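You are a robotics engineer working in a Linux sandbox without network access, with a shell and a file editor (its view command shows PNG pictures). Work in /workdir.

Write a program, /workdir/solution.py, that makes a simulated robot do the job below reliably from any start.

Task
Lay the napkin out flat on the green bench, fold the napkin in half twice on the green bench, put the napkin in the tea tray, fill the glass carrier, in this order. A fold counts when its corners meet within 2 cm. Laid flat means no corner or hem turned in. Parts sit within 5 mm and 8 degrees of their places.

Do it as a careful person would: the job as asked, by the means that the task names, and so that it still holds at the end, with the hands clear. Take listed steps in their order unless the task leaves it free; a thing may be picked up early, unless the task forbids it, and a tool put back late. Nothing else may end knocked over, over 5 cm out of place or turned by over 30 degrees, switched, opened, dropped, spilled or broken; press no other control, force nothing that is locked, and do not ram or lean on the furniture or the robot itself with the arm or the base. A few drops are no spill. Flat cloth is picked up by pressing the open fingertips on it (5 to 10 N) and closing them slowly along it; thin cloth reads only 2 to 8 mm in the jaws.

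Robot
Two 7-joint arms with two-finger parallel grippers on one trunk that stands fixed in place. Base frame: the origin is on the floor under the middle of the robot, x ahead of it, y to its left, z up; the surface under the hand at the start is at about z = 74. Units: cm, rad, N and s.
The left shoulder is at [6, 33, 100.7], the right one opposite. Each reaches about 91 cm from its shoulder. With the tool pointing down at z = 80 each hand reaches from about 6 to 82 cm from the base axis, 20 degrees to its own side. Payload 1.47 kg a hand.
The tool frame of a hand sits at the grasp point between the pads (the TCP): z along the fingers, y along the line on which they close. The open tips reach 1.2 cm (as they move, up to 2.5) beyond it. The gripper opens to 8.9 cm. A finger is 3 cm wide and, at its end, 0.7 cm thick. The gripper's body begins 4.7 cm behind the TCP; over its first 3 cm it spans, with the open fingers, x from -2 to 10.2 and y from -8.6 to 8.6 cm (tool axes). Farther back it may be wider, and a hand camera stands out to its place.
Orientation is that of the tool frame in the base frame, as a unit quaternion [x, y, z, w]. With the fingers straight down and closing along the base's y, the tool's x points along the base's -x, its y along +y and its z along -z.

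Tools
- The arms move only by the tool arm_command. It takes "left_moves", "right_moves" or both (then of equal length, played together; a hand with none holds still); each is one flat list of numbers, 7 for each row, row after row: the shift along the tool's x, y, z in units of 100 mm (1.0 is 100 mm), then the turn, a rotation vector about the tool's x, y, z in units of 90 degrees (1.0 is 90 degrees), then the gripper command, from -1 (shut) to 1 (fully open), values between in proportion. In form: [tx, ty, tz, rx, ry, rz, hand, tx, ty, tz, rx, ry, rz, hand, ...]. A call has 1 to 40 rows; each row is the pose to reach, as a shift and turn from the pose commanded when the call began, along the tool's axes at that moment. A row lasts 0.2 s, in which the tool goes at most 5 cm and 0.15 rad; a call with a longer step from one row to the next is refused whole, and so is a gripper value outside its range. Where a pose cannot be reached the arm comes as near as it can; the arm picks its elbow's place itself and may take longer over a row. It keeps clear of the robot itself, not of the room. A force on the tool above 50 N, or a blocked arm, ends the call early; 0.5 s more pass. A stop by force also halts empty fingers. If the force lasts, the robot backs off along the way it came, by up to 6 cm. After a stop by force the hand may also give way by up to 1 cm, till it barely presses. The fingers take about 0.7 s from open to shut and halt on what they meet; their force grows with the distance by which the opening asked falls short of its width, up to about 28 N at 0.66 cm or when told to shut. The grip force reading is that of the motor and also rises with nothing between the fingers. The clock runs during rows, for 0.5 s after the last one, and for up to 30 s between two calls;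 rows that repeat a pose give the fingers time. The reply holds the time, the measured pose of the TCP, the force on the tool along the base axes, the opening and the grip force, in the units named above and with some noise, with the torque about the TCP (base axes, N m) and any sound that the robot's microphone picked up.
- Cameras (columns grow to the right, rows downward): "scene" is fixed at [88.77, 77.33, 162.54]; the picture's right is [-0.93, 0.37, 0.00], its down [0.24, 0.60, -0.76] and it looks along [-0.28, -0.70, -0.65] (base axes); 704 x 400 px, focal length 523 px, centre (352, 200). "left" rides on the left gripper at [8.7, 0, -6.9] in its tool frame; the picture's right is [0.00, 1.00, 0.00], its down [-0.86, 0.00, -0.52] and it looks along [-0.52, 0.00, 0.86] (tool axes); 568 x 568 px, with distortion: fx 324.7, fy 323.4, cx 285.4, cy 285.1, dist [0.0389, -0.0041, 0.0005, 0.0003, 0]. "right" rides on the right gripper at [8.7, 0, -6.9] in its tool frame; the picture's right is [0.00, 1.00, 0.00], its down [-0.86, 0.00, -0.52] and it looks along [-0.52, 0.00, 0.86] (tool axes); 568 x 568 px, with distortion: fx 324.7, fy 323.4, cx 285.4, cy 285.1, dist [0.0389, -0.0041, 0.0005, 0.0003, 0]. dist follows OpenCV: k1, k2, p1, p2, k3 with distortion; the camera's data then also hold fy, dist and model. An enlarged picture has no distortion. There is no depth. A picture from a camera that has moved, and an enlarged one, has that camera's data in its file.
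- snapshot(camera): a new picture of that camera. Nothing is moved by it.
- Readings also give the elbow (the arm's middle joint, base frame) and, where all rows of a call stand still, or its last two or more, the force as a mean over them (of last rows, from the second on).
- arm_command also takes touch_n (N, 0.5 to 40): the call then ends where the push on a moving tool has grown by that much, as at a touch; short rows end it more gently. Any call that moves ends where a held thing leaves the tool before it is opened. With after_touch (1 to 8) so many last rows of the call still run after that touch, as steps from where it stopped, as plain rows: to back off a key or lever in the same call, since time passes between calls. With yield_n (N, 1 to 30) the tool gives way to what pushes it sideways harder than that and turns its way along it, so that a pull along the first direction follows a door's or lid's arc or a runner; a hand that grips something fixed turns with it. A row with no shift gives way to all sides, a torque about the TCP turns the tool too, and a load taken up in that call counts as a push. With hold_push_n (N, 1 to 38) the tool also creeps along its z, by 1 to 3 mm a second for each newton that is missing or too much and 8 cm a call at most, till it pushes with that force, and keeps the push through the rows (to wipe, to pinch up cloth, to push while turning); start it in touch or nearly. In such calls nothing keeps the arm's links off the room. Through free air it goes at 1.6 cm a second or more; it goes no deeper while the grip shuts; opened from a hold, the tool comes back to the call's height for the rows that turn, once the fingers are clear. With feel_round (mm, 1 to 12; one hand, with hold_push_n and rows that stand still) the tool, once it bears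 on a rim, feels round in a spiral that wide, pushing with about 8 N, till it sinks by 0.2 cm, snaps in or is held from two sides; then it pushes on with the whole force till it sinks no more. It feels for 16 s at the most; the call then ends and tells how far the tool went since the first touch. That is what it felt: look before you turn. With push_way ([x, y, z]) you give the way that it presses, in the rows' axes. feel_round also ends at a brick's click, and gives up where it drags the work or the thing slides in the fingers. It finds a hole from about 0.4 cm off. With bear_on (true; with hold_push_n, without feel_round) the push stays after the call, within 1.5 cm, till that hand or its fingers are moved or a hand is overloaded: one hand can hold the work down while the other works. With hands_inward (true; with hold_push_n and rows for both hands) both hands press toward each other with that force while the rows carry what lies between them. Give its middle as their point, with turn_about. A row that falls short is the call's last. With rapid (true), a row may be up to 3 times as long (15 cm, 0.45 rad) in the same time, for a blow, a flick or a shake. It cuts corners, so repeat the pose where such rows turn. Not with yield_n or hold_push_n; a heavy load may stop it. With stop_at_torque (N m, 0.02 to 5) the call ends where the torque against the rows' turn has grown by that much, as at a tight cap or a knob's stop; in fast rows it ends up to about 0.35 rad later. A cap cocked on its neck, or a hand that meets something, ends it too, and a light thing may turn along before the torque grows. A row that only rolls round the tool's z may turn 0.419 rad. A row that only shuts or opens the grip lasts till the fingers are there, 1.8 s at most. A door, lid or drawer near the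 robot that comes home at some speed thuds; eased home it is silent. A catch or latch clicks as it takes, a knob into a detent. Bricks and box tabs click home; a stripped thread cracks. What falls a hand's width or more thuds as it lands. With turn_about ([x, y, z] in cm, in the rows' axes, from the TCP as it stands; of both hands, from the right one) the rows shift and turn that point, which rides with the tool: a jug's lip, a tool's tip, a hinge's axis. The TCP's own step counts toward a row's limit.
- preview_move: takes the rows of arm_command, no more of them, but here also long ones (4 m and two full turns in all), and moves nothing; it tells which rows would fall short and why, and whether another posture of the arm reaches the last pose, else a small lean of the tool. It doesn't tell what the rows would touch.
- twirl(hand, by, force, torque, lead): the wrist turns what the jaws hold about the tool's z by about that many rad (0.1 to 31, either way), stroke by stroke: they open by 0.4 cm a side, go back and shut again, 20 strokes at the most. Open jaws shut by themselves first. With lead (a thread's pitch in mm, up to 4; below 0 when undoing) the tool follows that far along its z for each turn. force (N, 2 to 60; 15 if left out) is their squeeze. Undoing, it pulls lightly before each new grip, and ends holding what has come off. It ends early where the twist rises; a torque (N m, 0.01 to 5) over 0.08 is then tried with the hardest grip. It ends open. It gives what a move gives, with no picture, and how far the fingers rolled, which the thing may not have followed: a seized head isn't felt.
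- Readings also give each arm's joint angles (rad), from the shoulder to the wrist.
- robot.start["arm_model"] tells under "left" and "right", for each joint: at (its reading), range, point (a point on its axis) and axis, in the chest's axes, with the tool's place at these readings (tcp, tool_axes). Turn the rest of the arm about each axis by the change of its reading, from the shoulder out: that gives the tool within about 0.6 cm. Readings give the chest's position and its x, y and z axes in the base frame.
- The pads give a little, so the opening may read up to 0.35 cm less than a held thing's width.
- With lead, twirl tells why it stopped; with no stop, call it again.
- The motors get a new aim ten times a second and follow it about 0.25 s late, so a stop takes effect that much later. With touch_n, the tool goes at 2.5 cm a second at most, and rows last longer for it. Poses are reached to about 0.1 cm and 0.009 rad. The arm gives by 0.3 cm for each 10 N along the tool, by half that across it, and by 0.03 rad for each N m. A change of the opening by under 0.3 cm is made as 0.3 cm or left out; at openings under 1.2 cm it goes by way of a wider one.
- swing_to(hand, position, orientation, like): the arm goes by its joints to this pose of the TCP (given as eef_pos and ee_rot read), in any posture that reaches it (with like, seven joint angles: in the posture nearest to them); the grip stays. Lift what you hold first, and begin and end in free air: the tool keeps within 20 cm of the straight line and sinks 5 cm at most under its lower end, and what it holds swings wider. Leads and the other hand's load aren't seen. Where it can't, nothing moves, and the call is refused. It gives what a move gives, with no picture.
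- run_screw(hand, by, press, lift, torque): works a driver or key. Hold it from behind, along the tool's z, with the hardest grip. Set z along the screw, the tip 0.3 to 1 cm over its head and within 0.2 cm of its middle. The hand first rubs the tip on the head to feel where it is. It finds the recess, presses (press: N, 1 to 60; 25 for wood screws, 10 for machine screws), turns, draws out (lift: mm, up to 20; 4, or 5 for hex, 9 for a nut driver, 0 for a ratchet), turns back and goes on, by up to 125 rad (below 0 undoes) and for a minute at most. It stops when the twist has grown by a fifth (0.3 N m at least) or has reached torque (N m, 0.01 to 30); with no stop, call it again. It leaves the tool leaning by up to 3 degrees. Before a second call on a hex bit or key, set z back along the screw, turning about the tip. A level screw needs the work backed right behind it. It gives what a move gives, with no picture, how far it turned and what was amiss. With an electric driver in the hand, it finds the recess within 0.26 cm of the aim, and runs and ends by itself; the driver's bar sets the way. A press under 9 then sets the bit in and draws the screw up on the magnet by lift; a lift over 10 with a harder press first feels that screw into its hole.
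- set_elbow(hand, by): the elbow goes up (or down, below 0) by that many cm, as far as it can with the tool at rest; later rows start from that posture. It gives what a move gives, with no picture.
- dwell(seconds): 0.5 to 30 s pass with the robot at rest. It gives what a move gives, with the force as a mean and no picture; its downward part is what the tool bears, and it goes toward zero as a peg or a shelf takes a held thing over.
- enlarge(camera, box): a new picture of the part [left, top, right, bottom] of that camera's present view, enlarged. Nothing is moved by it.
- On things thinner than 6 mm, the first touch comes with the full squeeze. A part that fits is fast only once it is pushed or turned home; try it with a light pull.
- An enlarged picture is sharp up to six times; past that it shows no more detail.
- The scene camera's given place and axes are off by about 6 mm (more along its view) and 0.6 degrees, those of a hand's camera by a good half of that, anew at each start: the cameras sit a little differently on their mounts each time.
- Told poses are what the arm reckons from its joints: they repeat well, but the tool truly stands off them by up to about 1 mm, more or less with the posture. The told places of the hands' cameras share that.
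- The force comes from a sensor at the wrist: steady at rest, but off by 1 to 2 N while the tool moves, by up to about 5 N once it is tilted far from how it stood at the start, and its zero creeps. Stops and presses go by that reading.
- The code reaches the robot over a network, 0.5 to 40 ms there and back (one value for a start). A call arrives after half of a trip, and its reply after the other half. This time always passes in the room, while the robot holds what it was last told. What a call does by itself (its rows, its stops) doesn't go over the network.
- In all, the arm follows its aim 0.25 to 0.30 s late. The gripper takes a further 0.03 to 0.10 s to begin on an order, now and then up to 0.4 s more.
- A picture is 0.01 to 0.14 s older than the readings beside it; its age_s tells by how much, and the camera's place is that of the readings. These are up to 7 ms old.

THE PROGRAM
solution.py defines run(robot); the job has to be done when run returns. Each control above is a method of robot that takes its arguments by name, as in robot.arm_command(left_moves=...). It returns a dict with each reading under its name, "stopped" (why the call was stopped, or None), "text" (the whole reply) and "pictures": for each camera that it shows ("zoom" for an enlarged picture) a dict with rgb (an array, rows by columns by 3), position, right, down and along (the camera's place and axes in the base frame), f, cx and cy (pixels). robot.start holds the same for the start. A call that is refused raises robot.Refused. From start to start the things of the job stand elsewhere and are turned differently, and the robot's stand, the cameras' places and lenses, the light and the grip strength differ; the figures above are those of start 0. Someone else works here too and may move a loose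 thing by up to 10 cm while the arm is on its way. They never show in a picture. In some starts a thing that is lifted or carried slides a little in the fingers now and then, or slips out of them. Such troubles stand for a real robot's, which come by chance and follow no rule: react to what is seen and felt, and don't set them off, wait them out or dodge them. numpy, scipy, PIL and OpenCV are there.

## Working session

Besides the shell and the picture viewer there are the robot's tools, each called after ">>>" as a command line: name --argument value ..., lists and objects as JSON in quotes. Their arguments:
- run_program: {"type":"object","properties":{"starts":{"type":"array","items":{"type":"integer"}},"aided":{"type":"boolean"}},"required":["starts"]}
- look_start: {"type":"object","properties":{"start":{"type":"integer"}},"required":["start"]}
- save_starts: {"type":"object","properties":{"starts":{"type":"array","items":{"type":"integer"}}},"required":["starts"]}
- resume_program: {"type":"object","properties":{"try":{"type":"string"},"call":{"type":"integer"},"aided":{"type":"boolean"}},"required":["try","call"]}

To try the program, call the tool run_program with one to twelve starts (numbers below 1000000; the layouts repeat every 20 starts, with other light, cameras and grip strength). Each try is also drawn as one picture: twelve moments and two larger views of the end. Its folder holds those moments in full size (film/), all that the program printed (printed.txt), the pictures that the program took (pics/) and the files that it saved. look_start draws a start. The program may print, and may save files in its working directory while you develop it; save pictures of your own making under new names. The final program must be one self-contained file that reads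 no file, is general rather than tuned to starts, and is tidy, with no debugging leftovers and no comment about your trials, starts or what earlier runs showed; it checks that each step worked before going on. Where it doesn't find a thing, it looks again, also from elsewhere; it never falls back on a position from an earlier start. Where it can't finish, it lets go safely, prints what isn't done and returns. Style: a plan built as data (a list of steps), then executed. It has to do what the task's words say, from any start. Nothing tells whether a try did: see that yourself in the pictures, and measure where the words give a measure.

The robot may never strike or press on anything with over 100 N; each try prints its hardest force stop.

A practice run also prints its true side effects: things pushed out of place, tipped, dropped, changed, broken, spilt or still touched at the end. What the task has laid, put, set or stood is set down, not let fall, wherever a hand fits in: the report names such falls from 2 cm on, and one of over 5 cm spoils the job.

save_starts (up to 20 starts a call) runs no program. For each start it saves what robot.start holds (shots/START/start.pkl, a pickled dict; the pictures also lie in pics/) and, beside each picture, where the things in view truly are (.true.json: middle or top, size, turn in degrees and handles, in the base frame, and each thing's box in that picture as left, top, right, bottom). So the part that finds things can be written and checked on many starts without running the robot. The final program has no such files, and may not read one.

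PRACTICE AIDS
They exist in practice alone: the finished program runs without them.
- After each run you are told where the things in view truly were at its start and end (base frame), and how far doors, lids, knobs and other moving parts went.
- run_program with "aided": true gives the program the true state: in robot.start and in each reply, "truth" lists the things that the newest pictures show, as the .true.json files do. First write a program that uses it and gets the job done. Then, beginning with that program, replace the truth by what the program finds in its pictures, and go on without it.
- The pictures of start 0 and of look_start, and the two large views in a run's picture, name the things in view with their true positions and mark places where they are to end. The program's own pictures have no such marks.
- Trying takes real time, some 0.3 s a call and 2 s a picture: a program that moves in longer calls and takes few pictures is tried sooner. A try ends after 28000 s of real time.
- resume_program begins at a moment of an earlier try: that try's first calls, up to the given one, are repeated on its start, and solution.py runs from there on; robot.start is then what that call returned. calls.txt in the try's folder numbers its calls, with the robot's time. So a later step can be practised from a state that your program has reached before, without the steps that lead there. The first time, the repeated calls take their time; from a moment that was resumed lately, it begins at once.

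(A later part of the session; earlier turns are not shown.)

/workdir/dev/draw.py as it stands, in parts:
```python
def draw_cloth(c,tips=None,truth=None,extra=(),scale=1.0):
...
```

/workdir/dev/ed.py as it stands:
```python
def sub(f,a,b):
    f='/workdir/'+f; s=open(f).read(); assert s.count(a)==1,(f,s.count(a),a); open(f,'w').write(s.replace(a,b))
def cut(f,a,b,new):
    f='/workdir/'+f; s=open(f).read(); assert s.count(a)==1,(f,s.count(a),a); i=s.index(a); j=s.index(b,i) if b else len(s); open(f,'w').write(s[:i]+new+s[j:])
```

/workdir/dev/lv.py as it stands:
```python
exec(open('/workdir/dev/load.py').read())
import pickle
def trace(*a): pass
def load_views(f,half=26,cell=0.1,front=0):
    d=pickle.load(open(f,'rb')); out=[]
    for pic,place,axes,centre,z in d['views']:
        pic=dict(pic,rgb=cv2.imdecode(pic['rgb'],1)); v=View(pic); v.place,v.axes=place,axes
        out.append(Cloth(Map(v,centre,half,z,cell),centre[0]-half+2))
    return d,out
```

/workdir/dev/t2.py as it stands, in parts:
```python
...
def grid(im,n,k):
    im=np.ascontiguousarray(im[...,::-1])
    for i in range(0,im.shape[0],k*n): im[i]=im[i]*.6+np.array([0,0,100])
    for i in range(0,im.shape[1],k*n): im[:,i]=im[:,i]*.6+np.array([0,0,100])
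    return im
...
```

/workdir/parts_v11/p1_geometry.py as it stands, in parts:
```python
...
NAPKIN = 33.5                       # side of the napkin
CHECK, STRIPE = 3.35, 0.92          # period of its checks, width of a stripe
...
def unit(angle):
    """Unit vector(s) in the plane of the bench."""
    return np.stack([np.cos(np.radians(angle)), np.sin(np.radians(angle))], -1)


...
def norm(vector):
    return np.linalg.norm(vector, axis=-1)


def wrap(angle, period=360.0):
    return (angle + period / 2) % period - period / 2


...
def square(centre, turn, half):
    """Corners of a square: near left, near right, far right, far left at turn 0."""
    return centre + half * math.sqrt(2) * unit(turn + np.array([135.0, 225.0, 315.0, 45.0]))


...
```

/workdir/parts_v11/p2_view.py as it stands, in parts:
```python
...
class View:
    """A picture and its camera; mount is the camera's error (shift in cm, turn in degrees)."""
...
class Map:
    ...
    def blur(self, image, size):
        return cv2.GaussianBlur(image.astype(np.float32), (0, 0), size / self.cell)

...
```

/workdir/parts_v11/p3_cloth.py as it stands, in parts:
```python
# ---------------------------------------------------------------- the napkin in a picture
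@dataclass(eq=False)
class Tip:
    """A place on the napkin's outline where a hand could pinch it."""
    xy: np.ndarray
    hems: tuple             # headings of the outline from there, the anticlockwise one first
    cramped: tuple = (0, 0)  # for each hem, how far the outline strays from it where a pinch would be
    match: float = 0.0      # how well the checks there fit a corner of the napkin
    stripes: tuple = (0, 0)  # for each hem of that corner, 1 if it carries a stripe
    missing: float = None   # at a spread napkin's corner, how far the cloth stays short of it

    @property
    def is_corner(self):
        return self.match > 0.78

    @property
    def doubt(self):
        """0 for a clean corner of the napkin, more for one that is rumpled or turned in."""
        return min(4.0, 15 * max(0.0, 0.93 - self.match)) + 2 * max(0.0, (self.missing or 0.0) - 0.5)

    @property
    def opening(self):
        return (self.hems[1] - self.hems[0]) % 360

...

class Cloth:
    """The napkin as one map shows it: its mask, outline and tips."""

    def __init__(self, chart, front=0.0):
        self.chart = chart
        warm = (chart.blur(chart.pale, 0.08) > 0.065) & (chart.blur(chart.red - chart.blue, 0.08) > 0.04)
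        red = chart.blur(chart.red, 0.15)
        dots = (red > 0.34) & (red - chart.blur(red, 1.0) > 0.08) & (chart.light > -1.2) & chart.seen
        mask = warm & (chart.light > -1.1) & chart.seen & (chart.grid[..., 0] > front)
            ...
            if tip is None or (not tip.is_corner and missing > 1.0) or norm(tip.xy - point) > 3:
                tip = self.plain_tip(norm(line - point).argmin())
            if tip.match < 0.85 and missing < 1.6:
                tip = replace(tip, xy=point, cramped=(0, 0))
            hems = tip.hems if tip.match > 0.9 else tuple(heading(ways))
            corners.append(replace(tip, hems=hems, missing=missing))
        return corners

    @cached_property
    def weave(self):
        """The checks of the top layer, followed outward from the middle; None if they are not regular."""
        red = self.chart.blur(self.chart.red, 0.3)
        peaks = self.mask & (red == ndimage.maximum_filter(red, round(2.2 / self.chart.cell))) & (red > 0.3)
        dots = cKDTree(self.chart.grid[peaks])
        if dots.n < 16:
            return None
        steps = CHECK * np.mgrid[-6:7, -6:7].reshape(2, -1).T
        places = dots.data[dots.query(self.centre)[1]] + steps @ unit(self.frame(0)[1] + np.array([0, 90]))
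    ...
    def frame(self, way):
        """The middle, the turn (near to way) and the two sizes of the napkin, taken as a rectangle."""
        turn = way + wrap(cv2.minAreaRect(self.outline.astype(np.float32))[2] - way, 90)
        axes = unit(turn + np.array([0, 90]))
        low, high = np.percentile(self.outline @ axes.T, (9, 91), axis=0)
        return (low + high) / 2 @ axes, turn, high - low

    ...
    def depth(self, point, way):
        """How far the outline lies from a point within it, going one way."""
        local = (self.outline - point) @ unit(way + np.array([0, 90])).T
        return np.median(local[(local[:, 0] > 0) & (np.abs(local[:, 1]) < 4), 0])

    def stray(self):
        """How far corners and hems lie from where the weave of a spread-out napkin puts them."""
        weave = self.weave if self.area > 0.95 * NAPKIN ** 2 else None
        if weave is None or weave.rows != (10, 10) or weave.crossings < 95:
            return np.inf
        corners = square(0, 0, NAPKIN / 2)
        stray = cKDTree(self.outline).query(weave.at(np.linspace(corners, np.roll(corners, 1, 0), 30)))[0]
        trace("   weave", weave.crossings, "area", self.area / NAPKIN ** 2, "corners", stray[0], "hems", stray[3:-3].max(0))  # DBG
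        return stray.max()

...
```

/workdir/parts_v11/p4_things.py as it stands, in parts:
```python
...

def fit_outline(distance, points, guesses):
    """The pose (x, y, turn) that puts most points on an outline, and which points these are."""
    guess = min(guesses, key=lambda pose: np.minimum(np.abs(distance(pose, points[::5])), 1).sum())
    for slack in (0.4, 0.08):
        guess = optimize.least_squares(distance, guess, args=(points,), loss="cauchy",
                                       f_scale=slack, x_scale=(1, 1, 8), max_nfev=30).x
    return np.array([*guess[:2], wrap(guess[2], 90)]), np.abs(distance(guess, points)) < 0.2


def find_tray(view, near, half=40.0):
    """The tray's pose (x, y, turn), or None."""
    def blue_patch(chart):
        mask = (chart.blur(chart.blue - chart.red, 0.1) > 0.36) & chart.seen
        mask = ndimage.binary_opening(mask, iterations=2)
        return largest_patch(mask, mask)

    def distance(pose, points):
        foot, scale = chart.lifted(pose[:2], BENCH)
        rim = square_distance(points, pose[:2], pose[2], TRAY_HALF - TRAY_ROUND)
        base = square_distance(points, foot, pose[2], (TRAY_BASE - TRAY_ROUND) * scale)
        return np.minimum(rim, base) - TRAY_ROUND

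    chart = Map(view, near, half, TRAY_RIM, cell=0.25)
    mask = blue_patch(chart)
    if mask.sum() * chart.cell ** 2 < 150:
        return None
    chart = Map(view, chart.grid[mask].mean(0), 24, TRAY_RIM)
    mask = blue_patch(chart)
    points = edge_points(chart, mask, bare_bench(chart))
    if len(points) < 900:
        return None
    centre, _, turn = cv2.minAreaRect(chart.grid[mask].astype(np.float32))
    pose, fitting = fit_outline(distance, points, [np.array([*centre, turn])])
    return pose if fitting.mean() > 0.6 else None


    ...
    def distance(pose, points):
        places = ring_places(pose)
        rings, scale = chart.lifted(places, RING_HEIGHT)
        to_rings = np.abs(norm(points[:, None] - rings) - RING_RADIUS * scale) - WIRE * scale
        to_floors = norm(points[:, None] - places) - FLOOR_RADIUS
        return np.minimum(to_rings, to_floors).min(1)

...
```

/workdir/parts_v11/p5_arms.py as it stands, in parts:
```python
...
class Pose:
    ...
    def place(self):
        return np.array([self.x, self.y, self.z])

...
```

View /workdir/viz/a.jpg

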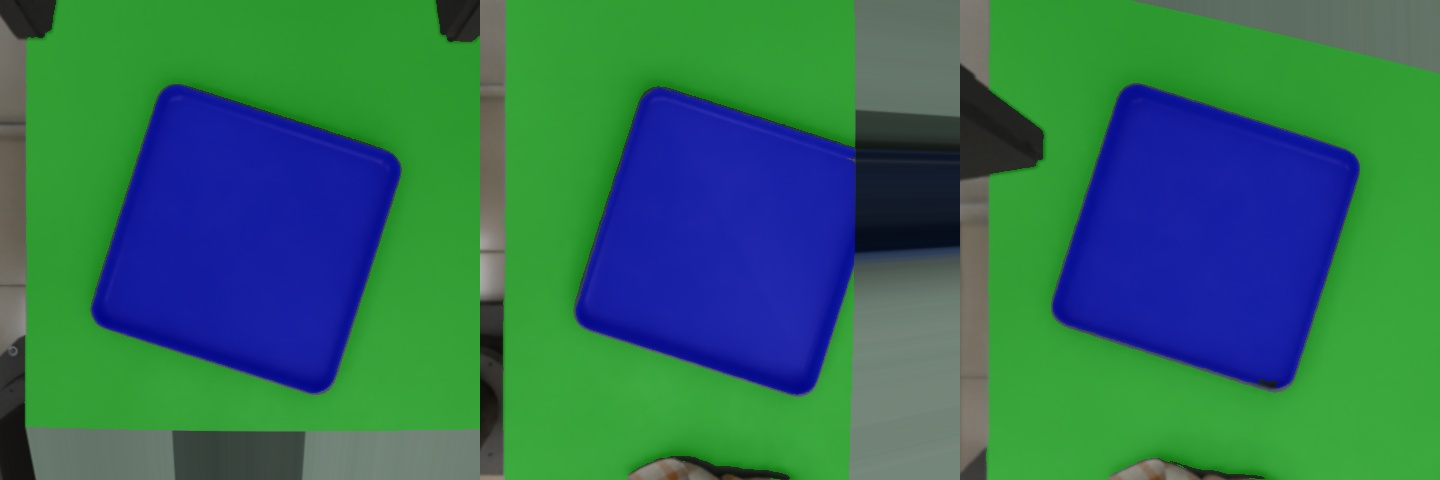

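```bash
cd /workdir; cat dev/mock.py; cat dev/t11.py | head -60; cat > /tmp/e1.py <<'E'
exec(open('/workdir/dev/ed.py').read())
sub('parts/p4_things.py','''def fit_outline(distance, points, guesses):''','''def fit_outline(distance, points, guesses, tolerance):''')
sub('parts/p4_things.py','np.abs(distance(guess, points)) < 0.2','np.abs(distance(guess, points)) < tolerance')
sub('parts/p4_things.py','[np.array([*centre, turn])])','[np.array([*centre, turn])], 0.5)')
sub('parts/p4_things.py','fit_outline(distance, points, guesses)\n    mouths','fit_outline(distance, points, guesses, 0.2)\n    mouths')
sub('parts/p4_things.py','''    for slack in (0.4, 0.08):''','''    for slack in (0.4, 0.4 * tolerance):''')
E
python3 /tmp/e1.py; cat > dev/s91.py <<'E'
exec(open('/workdir/dev/load.py').read())
import glob,json
def trace(*a): pass
def pic(f):
    j=json.load(open(f[:-4]+'.json')); j['rgb']=cv2.imread(f)[...,::-1]; return j
for f in sorted(glob.glob('/workdir/runs/053_start91/pics/*right.png'))[1:8]:
    v=View(pic(f)); print(f[-14:],v.place.round(),'tray',find_tray(v,v.place[:2],35))
E
python3 dev/s91.py
```

```text
exec(open('/workdir/solution.py').read())
import pickle,sys,json,glob,copy
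sys.path.insert(0,'/workdir/dev'); from vx import loadpic
os.chdir('/workdir/viz')
QUIET=[False]
_tr=trace
def trace(*a):
    if not QUIET[0]: print(*a)
def save(im,tag): pass
def trace_move(arms,goal):
    for h,p in goal.items():
        if not within_reach(h,p): print('      (out of model reach)',h,p.numbers)
    g=gap_between({h:arms.pose(h) for h in HANDS})
    if g<0: print('      (gap)',g,[arms.pose(h).numbers for h in HANDS])
class Mock:
    class Refused(Exception): pass
    def __init__(s,n=4):
        s.start=pickle.load(open(f'/workdir/shots/{n}/start.pkl','rb')); s.r={k:v for k,v in s.start.items() if k!='pictures'}; s.r['text']=''; s.r['stopped']=None; s.pic=None; s.t=0; s.thick=0.2
    def set(s,h,place,axes):
        s.r=copy.deepcopy(s.r); s.r[h+'_eef_pos']=list(place); s.r[h+'_ee_rot']=list(Rotation.from_matrix(axes).as_quat())
        lean=axes[:2,2]/np.sinc(np.arccos(np.clip(-axes[2,2],-1,1))/np.pi)*180/np.pi
        yaw=-heading((Pose(0,0,0,0,*lean).axes.T@axes)[:2,0]); sg=1 if h=='left' else -1
        s.r[h+'_joint angles']=[0,0,0,2,0,1,sg*np.radians(wrap(yaw-bearing(h,np.array(place[:2]))-180))]
    def arm_command(s,**kw):
        for h in HANDS:
            if h+'_moves' in kw:
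                rows=np.reshape(kw[h+'_moves'],(-1,7)); row=rows[3 if 'touch_n' in kw and len(rows)>3 else -1]; ax=Rotation.from_quat(s.r[h+'_ee_rot']).as_matrix()
                d=np.diff(np.vstack([np.zeros(7),rows]),axis=0); lim=3 if kw.get('rapid') else 1
                if norm(d[:,:3]).max()>0.5*lim or norm(d[:,3:6]).max()*np.pi/2>0.15*lim: print('      (too long a row)',norm(d[:,:3]).max(),norm(d[:,3:6]).max()*np.pi/2)
                s.set(h,np.array(s.r[h+'_eef_pos'])+10*ax@row[:3],ax@Rotation.from_rotvec(row[3:6]*np.pi/2).as_matrix())
                s.r[h+'_gripper_width']=max((row[6]+1)/2*OPEN,s.thick); n=len(rows)
        s.t+=0.2*n+0.5; s.r['time_s']=s.t
        return s.r
    def swing_to(s,hand,position,orientation,like): s.set(hand,position,Rotation.from_quat(orientation).as_matrix()); return s.r
    def dwell(s,seconds): return s.r
    def snapshot(s,camera): return {'pictures':{camera:s.pic}}
def setup(n):
    r=Mock(n); arms=Arms(r); b=Bench(arms); T=json.load(open(glob.glob(f'/workdir/shots/{n}/pics/*scene.true.json')[0]))['things']
    for t in T:
        if t['name']=='tea tray' and 'centre' in t: b.tray=np.array([*t['centre'][:2],wrap(t['yaw'],90)])
        if t['name']=='glass carrier': b.carrier=np.array([*t['centre'][:2],wrap(t['yaw'],90)])
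        if t['name']=='chai glass': b.glasses.append(np.array(t['centre'][:2]))
        if t['name']=='napkin': b.napkin=np.array(t['centre'][:2]); b.front=b.napkin[0]-21.7
    if b.tray is None: b.tray=np.array([b.napkin[0],b.napkin[1]-32,0])
    return r,arms,b
exec(open('/workdir/dev/mock.py').read())
import time
trace_gaps=trace_fold=dump_views=lambda *a:None
def trace(*a):
    if 'runway' in a[0] or 'no route' in a[0]: print('   ',*a)
class W:
    rows=(10,10); crossings=100
    def __init__(s,c,t): s.c,s.t=c,t
    def at(s,p): return s.c+np.array(p)@unit(s.t+np.array([0,90]))
class C:
    def __init__(s,mid,turn,size): s.m,s.t,s.s=mid,turn,np.array(size); s.weave=W(mid,turn)
    def frame(s,way): return s.m,s.t,s.s
    def middle_of_side(s,way): return s.m+s.s[0]/2*unit(way)
for n in map(int,sys.argv[1].split(',')) if len(sys.argv)>1 else range(20):
    r,arms,b=setup(n); F=Folder(arms,b); c,t=b.free_spot(); arms.aside['right']=b.tray[1]-4; print(n,c,t); t0=time.time()
    def look(cl): 
        arms.park('left'); b.view_pose('right',cl.m,36,270) and arms.travel({"right":b.view_pose("right",cl.m,36,270)}); b.see_both_ways=lambda *a:[cl,cl]
    om=arms.move; worst=[9,9]
    def move(*stops,**k):
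        for s in stops:
            for h in HANDS:
                if h in s and s[h].z<90: worst[0]=min(worst[0],clearance(s[h],b.posts()))
        g=arms.least_gap(*[{h:s[h] for h in HANDS if h in s} for s in stops]); worst[1]=min(worst[1],g)
        if g<0.5: print('      gap %.1f'%g,sys._getframe(1).f_code.co_name,[[s[h].numbers[:6].round() for h in HANDS if h in s] for s in stops])
        return om(*stops,**k)
    arms.move=move
    try:
        look(C(c,t,(33.5,33.5))); F.fold_once(); print('    worst',np.round(worst,1)); worst[:]=9,9
        look(C(b.napkin,F.way,(17,33.5))); F.fold_again(); print('    worst',np.round(worst,1),arms.pose('left').lean); worst[:]=9,9
        look(C(b.napkin,F.way,(17,17))); F.put_in_tray(); print('    worst',np.round(worst,1),arms.pose('right').lean,'%.0fs'%(time.time()-t0))
    except Failure as e: print('    FAIL',e)
/011_right.png [ 52. -49. 116.] tray [ 52.72 -49.2   17.97]
/014_right.png [ 52. -34. 104.] tray [ 52.35 -49.22  17.62]
/017_right.png [ 51. -16. 119.] tray None
/033_right.png [ 45. -55. 119.] tray [ 52.68 -48.88  17.21]
/035_right.png [ 58. -35. 119.] tray [ 52.58 -49.4   17.55]
/039_right.png [ 45. -15. 119.] tray None
/052_right.png [ 52. -49. 116.] tray [ 52.69 -49.17  17.95]
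```

```bash
cd /workdir; cat > /tmp/e2.py <<'E'
exec(open('/workdir/dev/ed.py').read())
f='parts/p3_cloth.py'
cut(f,'@dataclass\nclass Weave:','class Cloth:','''@dataclass
class Weave:
    """Tells where the points of a smooth layer of the napkin lie, from the crossings of its stripes."""
    fit: RBFInterpolator
    found: np.ndarray       # the crossings that were found, in cm along the stripes
    origin: np.ndarray = None

    @property
    def is_complete(self):
        return len(self.found) >= 95 and np.allclose(np.ptp(self.found, axis=0), 9 * CHECK)

    @property
    def margins(self):
        """With the origin in the napkin's middle: how far its far and left hems lie beyond their last stripes."""
        return self.origin + NAPKIN / 2 - self.found.max(0)

    def at(self, points):
        """The places of points, given in cm along the stripes from the origin, ahead and to the left."""
        return self.fit(self.origin + np.reshape(points, (-1, 2))).reshape(np.shape(points))


''')
cut(f,'    @cached_property\n    def weave','    def frame(','''    def checks(self, way, inset=0.0):
        """The checks of the top layer, followed outward from the middle; None if they are not regular."""
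        red = self.chart.blur(self.chart.red, 0.3)
        peaks = (red == ndimage.maximum_filter(red, round(2.2 / self.chart.cell))) & (red > 0.3)
        dots = cKDTree(self.chart.grid[peaks & (self.chart.distance(~self.mask) > inset)])
        if dots.n < 12:
            return None
        steps = CHECK * np.mgrid[-6:7, -6:7].reshape(2, -1).T
        places = dots.data[dots.query(self.centre)[1]] + steps @ unit(self.frame(way)[1] + np.array([0, 90]))
        for ring in (1, 2, 3, 4, 5, 6, 6, 6):
            gap, index = dots.query(places)
            near = (gap < 1.1) & (np.abs(steps).max(1) < (ring + 0.5) * CHECK)
            if near.sum() < 7:
                return None
            fit = RBFInterpolator(steps[near], dots.data[index[near]], smoothing=5)
            places = fit(steps)
        return Weave(fit, steps[near])

    @cached_property
    def weave(self):
        """The weave of a spread-out napkin, with the origin in its middle; None if it is not all in sight."""
        weave = self.checks(0)
        if weave is None or not weave.is_complete:
            return None
        # Of two opposite hems, one carries a stripe.
        middles = square((weave.found.min(0) + weave.found.max(0)) / 2, 0, (CHECK - STRIPE) / 2)
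        return replace(weave, origin=middles[norm(weave.fit(middles) - self.centre).argmin()])

    def top_layer(self, way, margins, size):
        """The weave of a folded napkin's top layer, with the origin in the corner ahead and to the left."""
        weave = self.checks(way, 1.8)
        if weave is None:
            return None
        middle = weave.found.mean(0)
        place = weave.fit(middle[None])[0]
        rough = middle + size - [self.depth(place, self.frame(way)[1] + turn) for turn in (180, 270)]
        return replace(weave, origin=rough + wrap(margins - rough, CHECK))

''')
sub(f,'''        if weave is None or weave.rows != (10, 10) or weave.crossings < 95:
''','''        if weave is None:
''')
sub(f,'weave.crossings, "area"','len(weave.found), "area"')
E
python3 /tmp/e2.py; cat > dev/e1.py <<'E'
exec(open('/workdir/dev/lv.py').read())
ims=[]
for f in sorted(glob.glob('/workdir/runs/'+sys.argv[1])):
    d,cs=load_views(f,16); C=d['own']; way=d['way']+90
    if norm(C[:,None]-C).max()>4.5: continue
    for c in cs:
        best=None
        for m in itertools.product((0.46,2.89),repeat=2):
            w=c.top_layer(way,np.array(m),np.array([16.3,16.3]))
            if w is None: break
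            p=w.at((0,0)); e=norm(C[:,:2]-p)
            if best is None or e.min()<best[0]: best=(e.min(),e.argmin(),m,w,p)
        if best is None: print(f[-35:],'none'); continue
        print(f[-35:],'err %.2f own %d'%best[:2],best[2],len(best[3].found),best[4]-C[best[1],:2],'gap %.2f'%norm(C[:,None]-C).max())
        g=np.r_[np.linspace((0,0),(-14,0),15),np.linspace((0,0),(0,-14),15)]
    if best: ims.append(draw_cloth(c,tips=[],truth=C,extra=best[3].at(g)))
while len(ims)%5: ims.append(0*ims[0])
cv2.imwrite('/workdir/viz/a.jpg',np.vstack([np.hstack(ims[i:i+5]) for i in range(0,len(ims),5)]))
E
python3 dev/e1.py '*/views*_[st][tr]a*.pkl'
```

```text
runs/053_start100/views02_stack.pkl err 0.41 own 2 (2.89, 2.89) 16 [-0.34  0.24] gap 1.90
runs/053_start100/views02_stack.pkl err 0.14 own 0 (0.46, 0.46) 16 [-0.03  0.14] gap 1.90
/runs/053_start100/views03_tray.pkl none
/runs/053_start100/views03_tray.pkl none
/runs/053_start81/views02_stack.pkl err 0.22 own 3 (2.89, 2.89) 16 [-0.1   0.19] gap 3.00
/runs/053_start81/views02_stack.pkl err 0.31 own 0 (0.46, 0.46) 16 [0.01 0.31] gap 3.00
r/runs/053_start81/views03_tray.pkl err 0.26 own 2 (2.89, 2.89) 16 [0.07 0.25] gap 2.14
r/runs/053_start81/views03_tray.pkl err 0.33 own 2 (2.89, 2.89) 16 [-0.03  0.33] gap 2.14
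/runs/053_start86/views02_stack.pkl err 0.11 own 0 (0.46, 2.89) 15 [ 0.   -0.11] gap 3.11
/runs/053_start86/views02_stack.pkl err 0.23 own 0 (0.46, 2.89) 15 [ 0.15 -0.17] gap 3.11
r/runs/053_start86/views03_tray.pkl err 3.15 own 0 (0.46, 2.89) 11 [-0.6  3.1] gap 3.85
r/runs/053_start86/views03_tray.pkl err 3.06 own 0 (2.89, 2.89) 11 [-1.29  2.77] gap 3.85
/runs/053_start94/views02_stack.pkl err 0.32 own 0 (2.89, 0.46) 16 [-0.27  0.17] gap 2.17
/runs/053_start94/views02_stack.pkl err 0.36 own 2 (2.89, 2.89) 16 [-0.04  0.35] gap 2.17
r/runs/053_start94/views03_tray.pkl err 0.27 own 1 (2.89, 2.89) 16 [ 0.21 -0.17] gap 1.84
r/runs/053_start94/views03_tray.pkl err 0.29 own 0 (2.89, 0.46) 16 [-0.2   0.22] gap 1.84
/runs/053_start95/views02_stack.pkl err 0.21 own 3 (2.89, 0.46) 20 [ 0.2  -0.05] gap 4.32
/runs/053_start95/views02_stack.pkl err 0.60 own 3 (2.89, 0.46) 20 [ 0.46 -0.39] gap 4.32
/runs/053_start97/views02_stack.pkl err 0.20 own 0 (0.46, 0.46) 16 [-0.06  0.19] gap 2.61
/runs/053_start97/views02_stack.pkl err 0.27 own 2 (2.89, 2.89) 16 [0.14 0.23] gap 2.61
r/runs/053_start97/views03_tray.pkl err 0.75 own 0 (0.46, 0.46) 15 [-0.45 -0.6 ] gap 2.71
r/runs/053_start97/views03_tray.pkl err 0.69 own 0 (0.46, 0.46) 15 [-0.24 -0.65] gap 2.71
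/runs/053_start97/views05_stack.pkl err 0.34 own 3 (2.89, 0.46) 16 [0.2  0.28] gap 1.84
/runs/053_start97/views05_stack.pkl err 0.40 own 3 (2.89, 0.46) 16 [0.23 0.32] gap 1.84
r/runs/053_start97/views06_tray.pkl none
r/runs/053_start97/views06_tray.pkl none
```

View /workdir/viz/a.jpg

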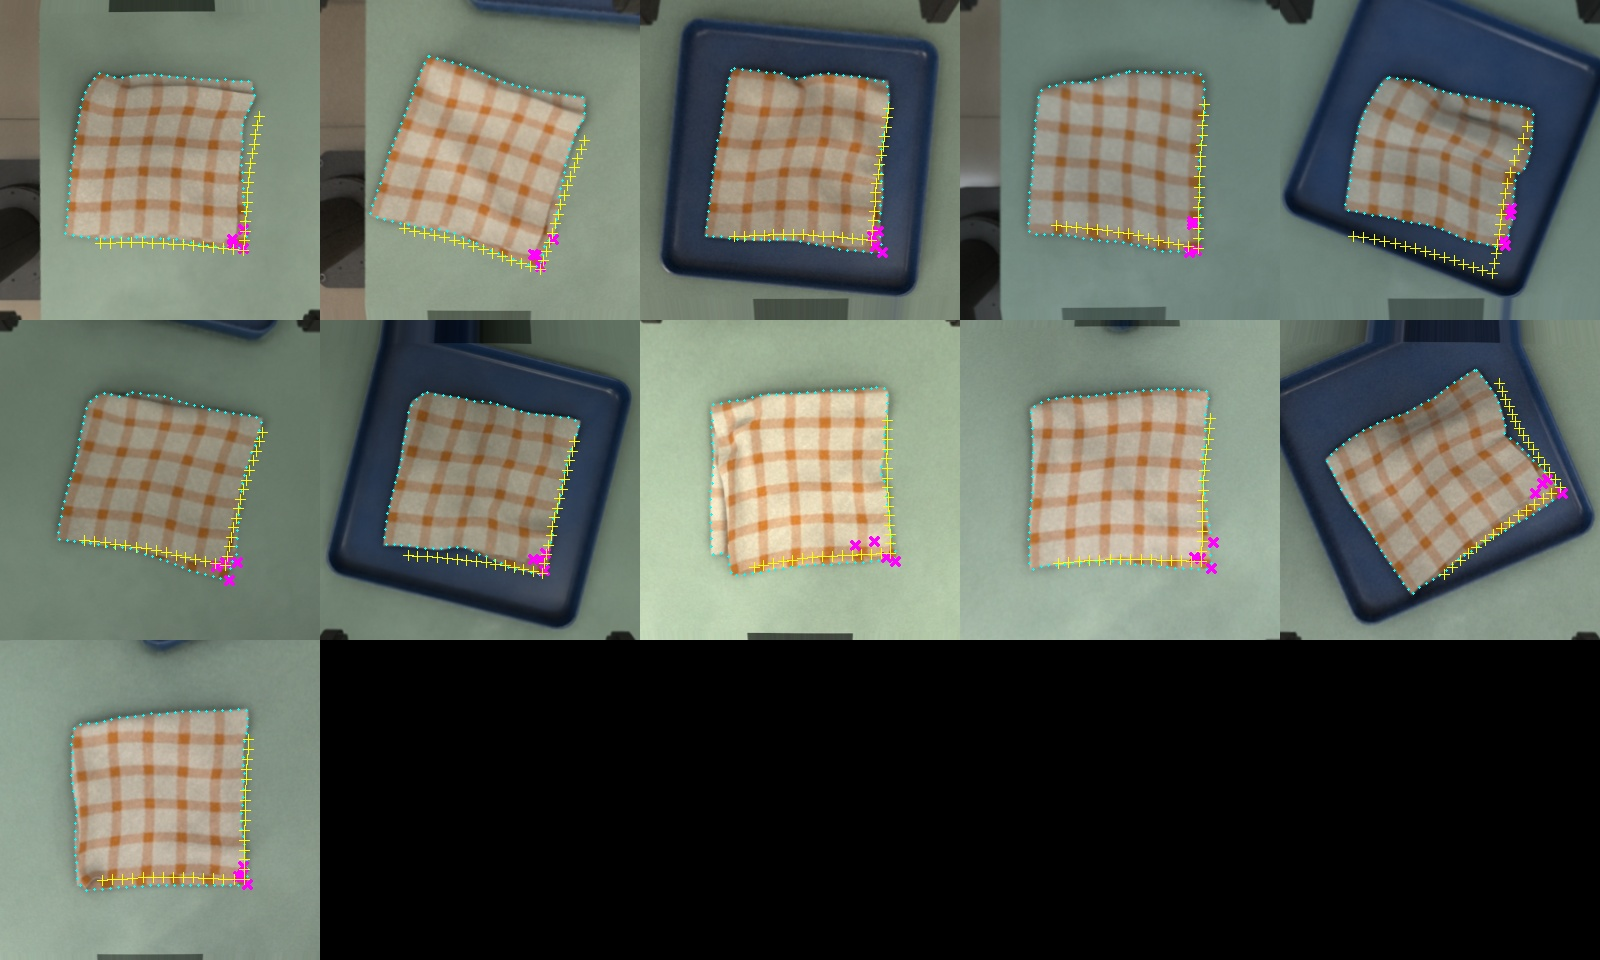

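```bash
cd /workdir; grep -h -A1 -E "hung way 1[78]" runs/053*/log.txt | cut -c1-170
```

```text
170 hung way 182 call 90 [[58.7, -36.3, 76.4], [60.5, -35.0, 76.6], [59.0, -2.4, 76.4], [59.0, -2.6, 76.4]] 0.11 93.5 pairs [0.2 2.23 33.9]
176 landed call 91 [[51.2, -36.5, 74.2], [51.3, -35.9, 74.2], [50.3, -2.5, 74.1], [50.2, -2.8, 74.1]] 0.5 76.1 pairs [0.32 0.61 34.01]
--
152 hung way 186 call 92 [[59.5, -31.4, 76.2], [60.8, -30.0, 76.7], [56.9, 2.4, 76.5], [56.8, 2.5, 76.3]] 0.1 93.3 pairs [0.24 1.97 34.01]
158 landed call 93 [[52.0, -32.4, 74.1], [51.9, -31.5, 74.3], [48.8, 1.5, 74.2], [48.7, 1.5, 74.1]] 0.5 76.0 pairs [0.14 0.93 34.06]
--
485 hung way 186 call 279 [[57.4, 4.4, 76.9], [58.5, -29.0, 76.2], [60.4, -29.7, 76.6], [57.6, 3.5, 77.1]] 0.1 93.2 pairs [0.94 2.06 34.23]
490 landed call 280 [[47.9, 3.2, 74.1], [51.6, -30.6, 74.1], [51.8, -30.9, 74.1], [48.2, 2.4, 74.4]] 0.5 75.9 pairs [0.36 0.91 34.32]
--
452 hung way 184 call 243 [[56.4, -29.6, 76.5], [60.0, -29.2, 76.6], [57.4, 3.0, 76.4], [55.5, 2.7, 77.1]] 0.11 93.3 pairs [2.05 3.62 32.62]
457 landed call 244 [[48.6, -30.8, 74.1], [51.3, -30.4, 74.6], [49.0, 2.7, 74.6], [48.1, 2.5, 74.1]] 0.49 76.1 pairs [1.05 2.77 33.51]
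--
257 hung way 174 call 134 [[57.4, -11.3, 76.9], [56.0, -44.5, 78.3], [56.9, -44.4, 76.9], [60.2, -11.9, 77.3]] 0.1 93.5 pairs [1.67 2.89 33.26]
262 landed call 135 [[50.2, -9.7, 74.1], [45.8, -43.4, 74.1], [47.9, -43.6, 74.1], [51.2, -10.4, 74.1]] 0.5 75.8 pairs [1.22 2.11 33.99]
--
490 hung way 180 call 289 [[60.0, -12.7, 76.7], [56.6, -12.0, 77.2], [57.4, -45.2, 76.4], [58.1, -44.8, 76.7]] 0.11 93.5 pairs [0.86 3.51 33.22]
495 landed call 290 [[50.2, -12.2, 75.2], [49.3, -11.8, 74.2], [49.8, -45.6, 74.3], [50.1, -45.2, 74.3]] 0.5 76.1 pairs [0.5 1.4 33.8]
--
314 hung way 180 call 161 [[59.3, -45.3, 76.5], [59.9, -44.4, 76.5], [61.0, -12.5, 77.1], [59.1, -12.2, 77.1]] 0.1 93.8 pairs [1.08 1.92 33.11]
320 landed call 162 [[51.2, -45.0, 75.0], [51.6, -44.9, 75.1], [51.8, -12.2, 74.6], [51.0, -11.5, 74.1]] 0.5 76.0 pairs [0.42 1.17 33.51]
--
256 hung way 180 call 137 [[58.2, 4.0, 76.9], [61.0, -29.0, 76.9], [62.5, -29.6, 76.8], [61.1, 2.9, 77.2]] 0.11 93.2 pairs [1.62 3.12 33.87]
262 landed call 138 [[52.7, 4.3, 74.6], [52.6, -29.6, 74.5], [52.7, -30.0, 75.0], [52.6, 3.4, 74.5]] 0.5 75.9 pairs [0.65 0.91 34.3]
--
131 hung way 180 call 81 [[56.3, -30.4, 76.4], [58.1, -28.6, 76.7], [58.2, 3.4, 76.5], [57.5, 3.4, 76.5]] 0.11 93.4 pairs [0.7 2.56 33.85]
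137 landed call 82 [[49.9, -30.5, 74.1], [49.9, -30.0, 74.2], [50.1, 3.6, 74.2], [49.8, 3.6, 74.1]] 0.49 76.0 pairs [0.32 0.51 34.1]
--
541 hung way 180 call 308 [[57.7, 5.5, 76.8], [56.0, -28.1, 76.7], [57.4, -28.7, 76.8], [58.3, 4.2, 76.9]] 0.1 93.2 pairs [1.44 1.53 34.2]
546 landed call 309 [[49.7, 5.4, 74.1], [49.8, -28.6, 74.1], [49.9, -28.5, 74.2], [49.6, 4.8, 74.2]] 0.49 76.0 pairs [0.17 0.62 34.]
--
138 hung way 180 call 85 [[56.6, -14.9, 76.5], [59.0, -46.2, 78.0], [60.5, -47.0, 77.2], [60.1, -14.6, 77.8]] 0.11 93.6 pairs [1.88 3.75 32.41]
144 landed call 86 [[49.5, -14.8, 74.3], [47.7, -48.4, 74.1], [49.7, -48.2, 74.4], [49.6, -14.5, 74.5]] 0.5 75.8 pairs [0.37 2.03 33.96]
```

```bash
cd /workdir && wc -l parts/*.py && cat parts/p1_geometry.py parts/p2_view.py
```

```text
    89 parts/p1_geometry.py
    90 parts/p2_view.py
   217 parts/p3_cloth.py
   160 parts/p4_things.py
   325 parts/p5_arms.py
   182 parts/p6_bench.py
   179 parts/p7_pinch.py
   299 parts/p8_napkin.py
   179 parts/p9_fold.py
   171 parts/pa_glasses.py
    61 parts/pb_plan.py
  1952 total
"""Lay a napkin flat, fold it twice, put it in the tea tray and fill the glass carrier.

Lengths are in cm and angles in degrees, all in the robot's base frame.
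"""
import itertools
import math
from dataclasses import dataclass, replace
from functools import cached_property

import cv2
import numpy as np
from scipy import ndimage, optimize
from scipy.interpolate import RBFInterpolator
from scipy.spatial import cKDTree
from scipy.spatial.transform import Rotation

# ---------------------------------------------------------------- sizes
BENCH = 74.0                        # height of the bench top
NAPKIN = 33.5                       # side of the napkin
CHECK, STRIPE = 3.35, 0.92          # period of its checks, width of a stripe
TRAY_HALF, TRAY_BASE, TRAY_ROUND = 12.4, 12.0, 1.8      # half widths, corner radius
TRAY_RIM, TRAY_FLOOR = BENCH + 2.2, BENCH + 0.4
GLASS_RADIUS, GLASS_RIM = 2.7, BENCH + 8.0
RING_RADIUS, RING_OFFSET, RING_HEIGHT = 2.76, 5.2, BENCH + 4.55
WIRE, FLOOR_RADIUS, HANDLE_TOP = 0.16, 3.0, BENCH + 13.3

SHOULDER = {"left": np.array([6.0, 33.0, 100.7]), "right": np.array([6.0, -33.0, 100.7])}
HANDS = tuple(SHOULDER)
SIDE = {"left": 1, "right": -1}
CLEAR = BENCH + 20.0                # a hand travels over everything at this height
OPEN = 8.9                          # widest opening of the jaws
CAMERA = np.array([8.7, 0.0, -6.9])  # place of a hand's camera in its tool frame


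class Failure(Exception):
    """A step could not be done."""


class Moved(Failure):
    """Something is no longer where it was last seen."""


# ---------------------------------------------------------------- geometry
def unit(angle):
    """Unit vector(s) in the plane of the bench."""
    return np.stack([np.cos(np.radians(angle)), np.sin(np.radians(angle))], -1)


def heading(vector):
    return np.degrees(np.arctan2(vector[..., 1], vector[..., 0]))


def norm(vector):
    return np.linalg.norm(vector, axis=-1)


def wrap(angle, period=360.0):
    return (angle + period / 2) % period - period / 2


def turned(vector, angle):
    return norm(vector) * unit(heading(vector) + angle)


def between(start, goal, share):
    return start + share * (goal - start)


def at_height(xy, z):
    xy = np.asarray(xy, float)
    return np.concatenate([xy, np.broadcast_to(z, xy.shape[:-1])[..., None]], -1)


def crossing(point_a, way_a, point_b, way_b):
    """Where two lines in the plane meet."""
    return point_a + way_a * np.linalg.solve(np.array([way_a, -way_b]).T, point_b - point_a)[0]


def square(centre, turn, half):
    """Corners of a square: near left, near right, far right, far left at turn 0."""
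    return centre + half * math.sqrt(2) * unit(turn + np.array([135.0, 225.0, 315.0, 45.0]))


def square_distance(xy, centre, turn, half):
    """Signed distance of points from a square's outline, below 0 inside."""
    local = np.abs((xy - centre) @ unit(turn + np.array([0.0, 90.0])).T) - half
    return norm(np.maximum(local, 0)) + np.minimum(local.max(-1), 0)


# ---------------------------------------------------------------- pictures
class View:
    """A picture and its camera; mount is the camera's error (shift in cm, turn in degrees)."""

    def __init__(self, picture, mount=np.zeros(6)):
        self.picture = picture
        told = np.array([picture["right"], picture["down"], picture["along"]], float)
        self.place = np.array(picture["position"], float) + mount[:3] @ told
        self.axes = Rotation.from_rotvec(mount[3:], degrees=True).as_matrix() @ told

    def pixels(self, points):
        """Where points of the room show in the picture (column, row)."""
        picture = self.picture
        local = (points - self.place) @ self.axes.T
        depth = np.maximum(local[..., 2], 0.1)
        x, y = local[..., 0] / depth, local[..., 1] / depth
        if picture.get("dist") is not None:
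            k1, k2, p1, p2, k3 = picture["dist"]
            r2 = np.minimum(x * x + y * y, 3.0)
            gain = 1 + r2 * (k1 + r2 * (k2 + r2 * k3))
            x, y = (x * gain + 2 * p1 * x * y + p2 * (r2 + 2 * x * x),
                    y * gain + p1 * (r2 + 2 * y * y) + 2 * p2 * x * y)
        return np.stack([x * picture["f"] + picture["cx"],
                         y * picture.get("fy", picture["f"]) + picture["cy"]], -1)


class Map:
    """A view redrawn as seen from straight above, true to scale at one height."""

    def __init__(self, view, centre, half, z=BENCH, cell=0.1):
        self.view, self.z, self.cell = view, z, cell
        self.origin = np.asarray(centre, float) - half
        steps = np.arange(0, 2 * half, cell)
        self.grid = self.origin + np.stack(np.meshgrid(steps, steps), -1)
        pixels = view.pixels(at_height(self.grid, z)).astype(np.float32)
        rgb = view.picture["rgb"].astype(np.float32)
        self.seen = ((pixels > 1) & (pixels < np.array(rgb.shape[1::-1]) - 2)).all(-1)
        rgb = cv2.remap(cv2.GaussianBlur(rgb, (0, 0), 0.6), pixels[..., 0], pixels[..., 1],
                        cv2.INTER_LINEAR, borderMode=cv2.BORDER_REPLICATE)
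        self.rgb = rgb  # DBG
        logs = np.log(rgb + 4)
        red, blue = logs[..., 0] - logs[..., 1], logs[..., 2] - logs[..., 1]
        green = self.seen & (0.65 * red + 0.35 * blue < -0.04) & (blue < 0.12) & (rgb[..., 1] > 50)
        if green.mean() < 0.01:
            green = np.ones_like(green)
        # Colours are taken relative to the bench, which cancels the light and the colour cast.
        self.red, self.blue = red - np.median(red[green]), blue - np.median(blue[green])
        self.pale = 0.65 * self.red + 0.35 * self.blue      # the same in sun and in shade
        self.light = logs[..., 1] - np.median(logs[..., 1][green])

    def sample(self, image, xy):
        index = np.moveaxis((np.asarray(xy) - self.origin) / self.cell, -1, 0)[::-1]
        return ndimage.map_coordinates(image, index, np.float32, order=1, mode="nearest")

    def lifted(self, xy, z):
        """Where points at height z show in this map, and by what factor they are enlarged."""
        eye = self.view.place
        scale = (eye[2] - self.z) / (eye[2] - z)
        return eye[:2] + (xy - eye[:2]) * scale, scale

    def blur(self, image, size):
        return cv2.GaussianBlur(image.astype(np.float32), (0, 0), size / self.cell)

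    def distance(self, mask):
        """Distance of every cell from the mask."""
        return cv2.distanceTransform((~mask).astype(np.uint8), cv2.DIST_L2, 5) * self.cell

    def outline(self, mask):
        """The outer edge of a mask, anticlockwise, with a point every millimetre."""
        contours, _ = cv2.findContours(mask.astype(np.uint8), cv2.RETR_EXTERNAL,
                                       cv2.CHAIN_APPROX_NONE)
        contour = max(contours, key=cv2.contourArea)
        if cv2.contourArea(contour, oriented=True) < 0:
            contour = contour[::-1]
        points = ndimage.gaussian_filter1d(contour[:, 0] * self.cell, 1.2, axis=0, mode="wrap")
        points = np.vstack([points, points[:1]]) + self.origin
        length = np.r_[0, np.cumsum(norm(np.diff(points, axis=0)))]
        even = np.arange(0, length[-1], 0.1)
        return np.stack([np.interp(even, length, column) for column in points.T], -1)


def largest_patch(mask, weight):
    """The connected part of the mask that holds the most weight, with its holes filled."""
    labels, count = ndimage.label(mask)
    if count == 0:
        return mask
    sums = ndimage.sum(weight, labels, np.arange(1, count + 1))
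    return ndimage.binary_fill_holes(labels == 1 + np.argmax(sums))
```

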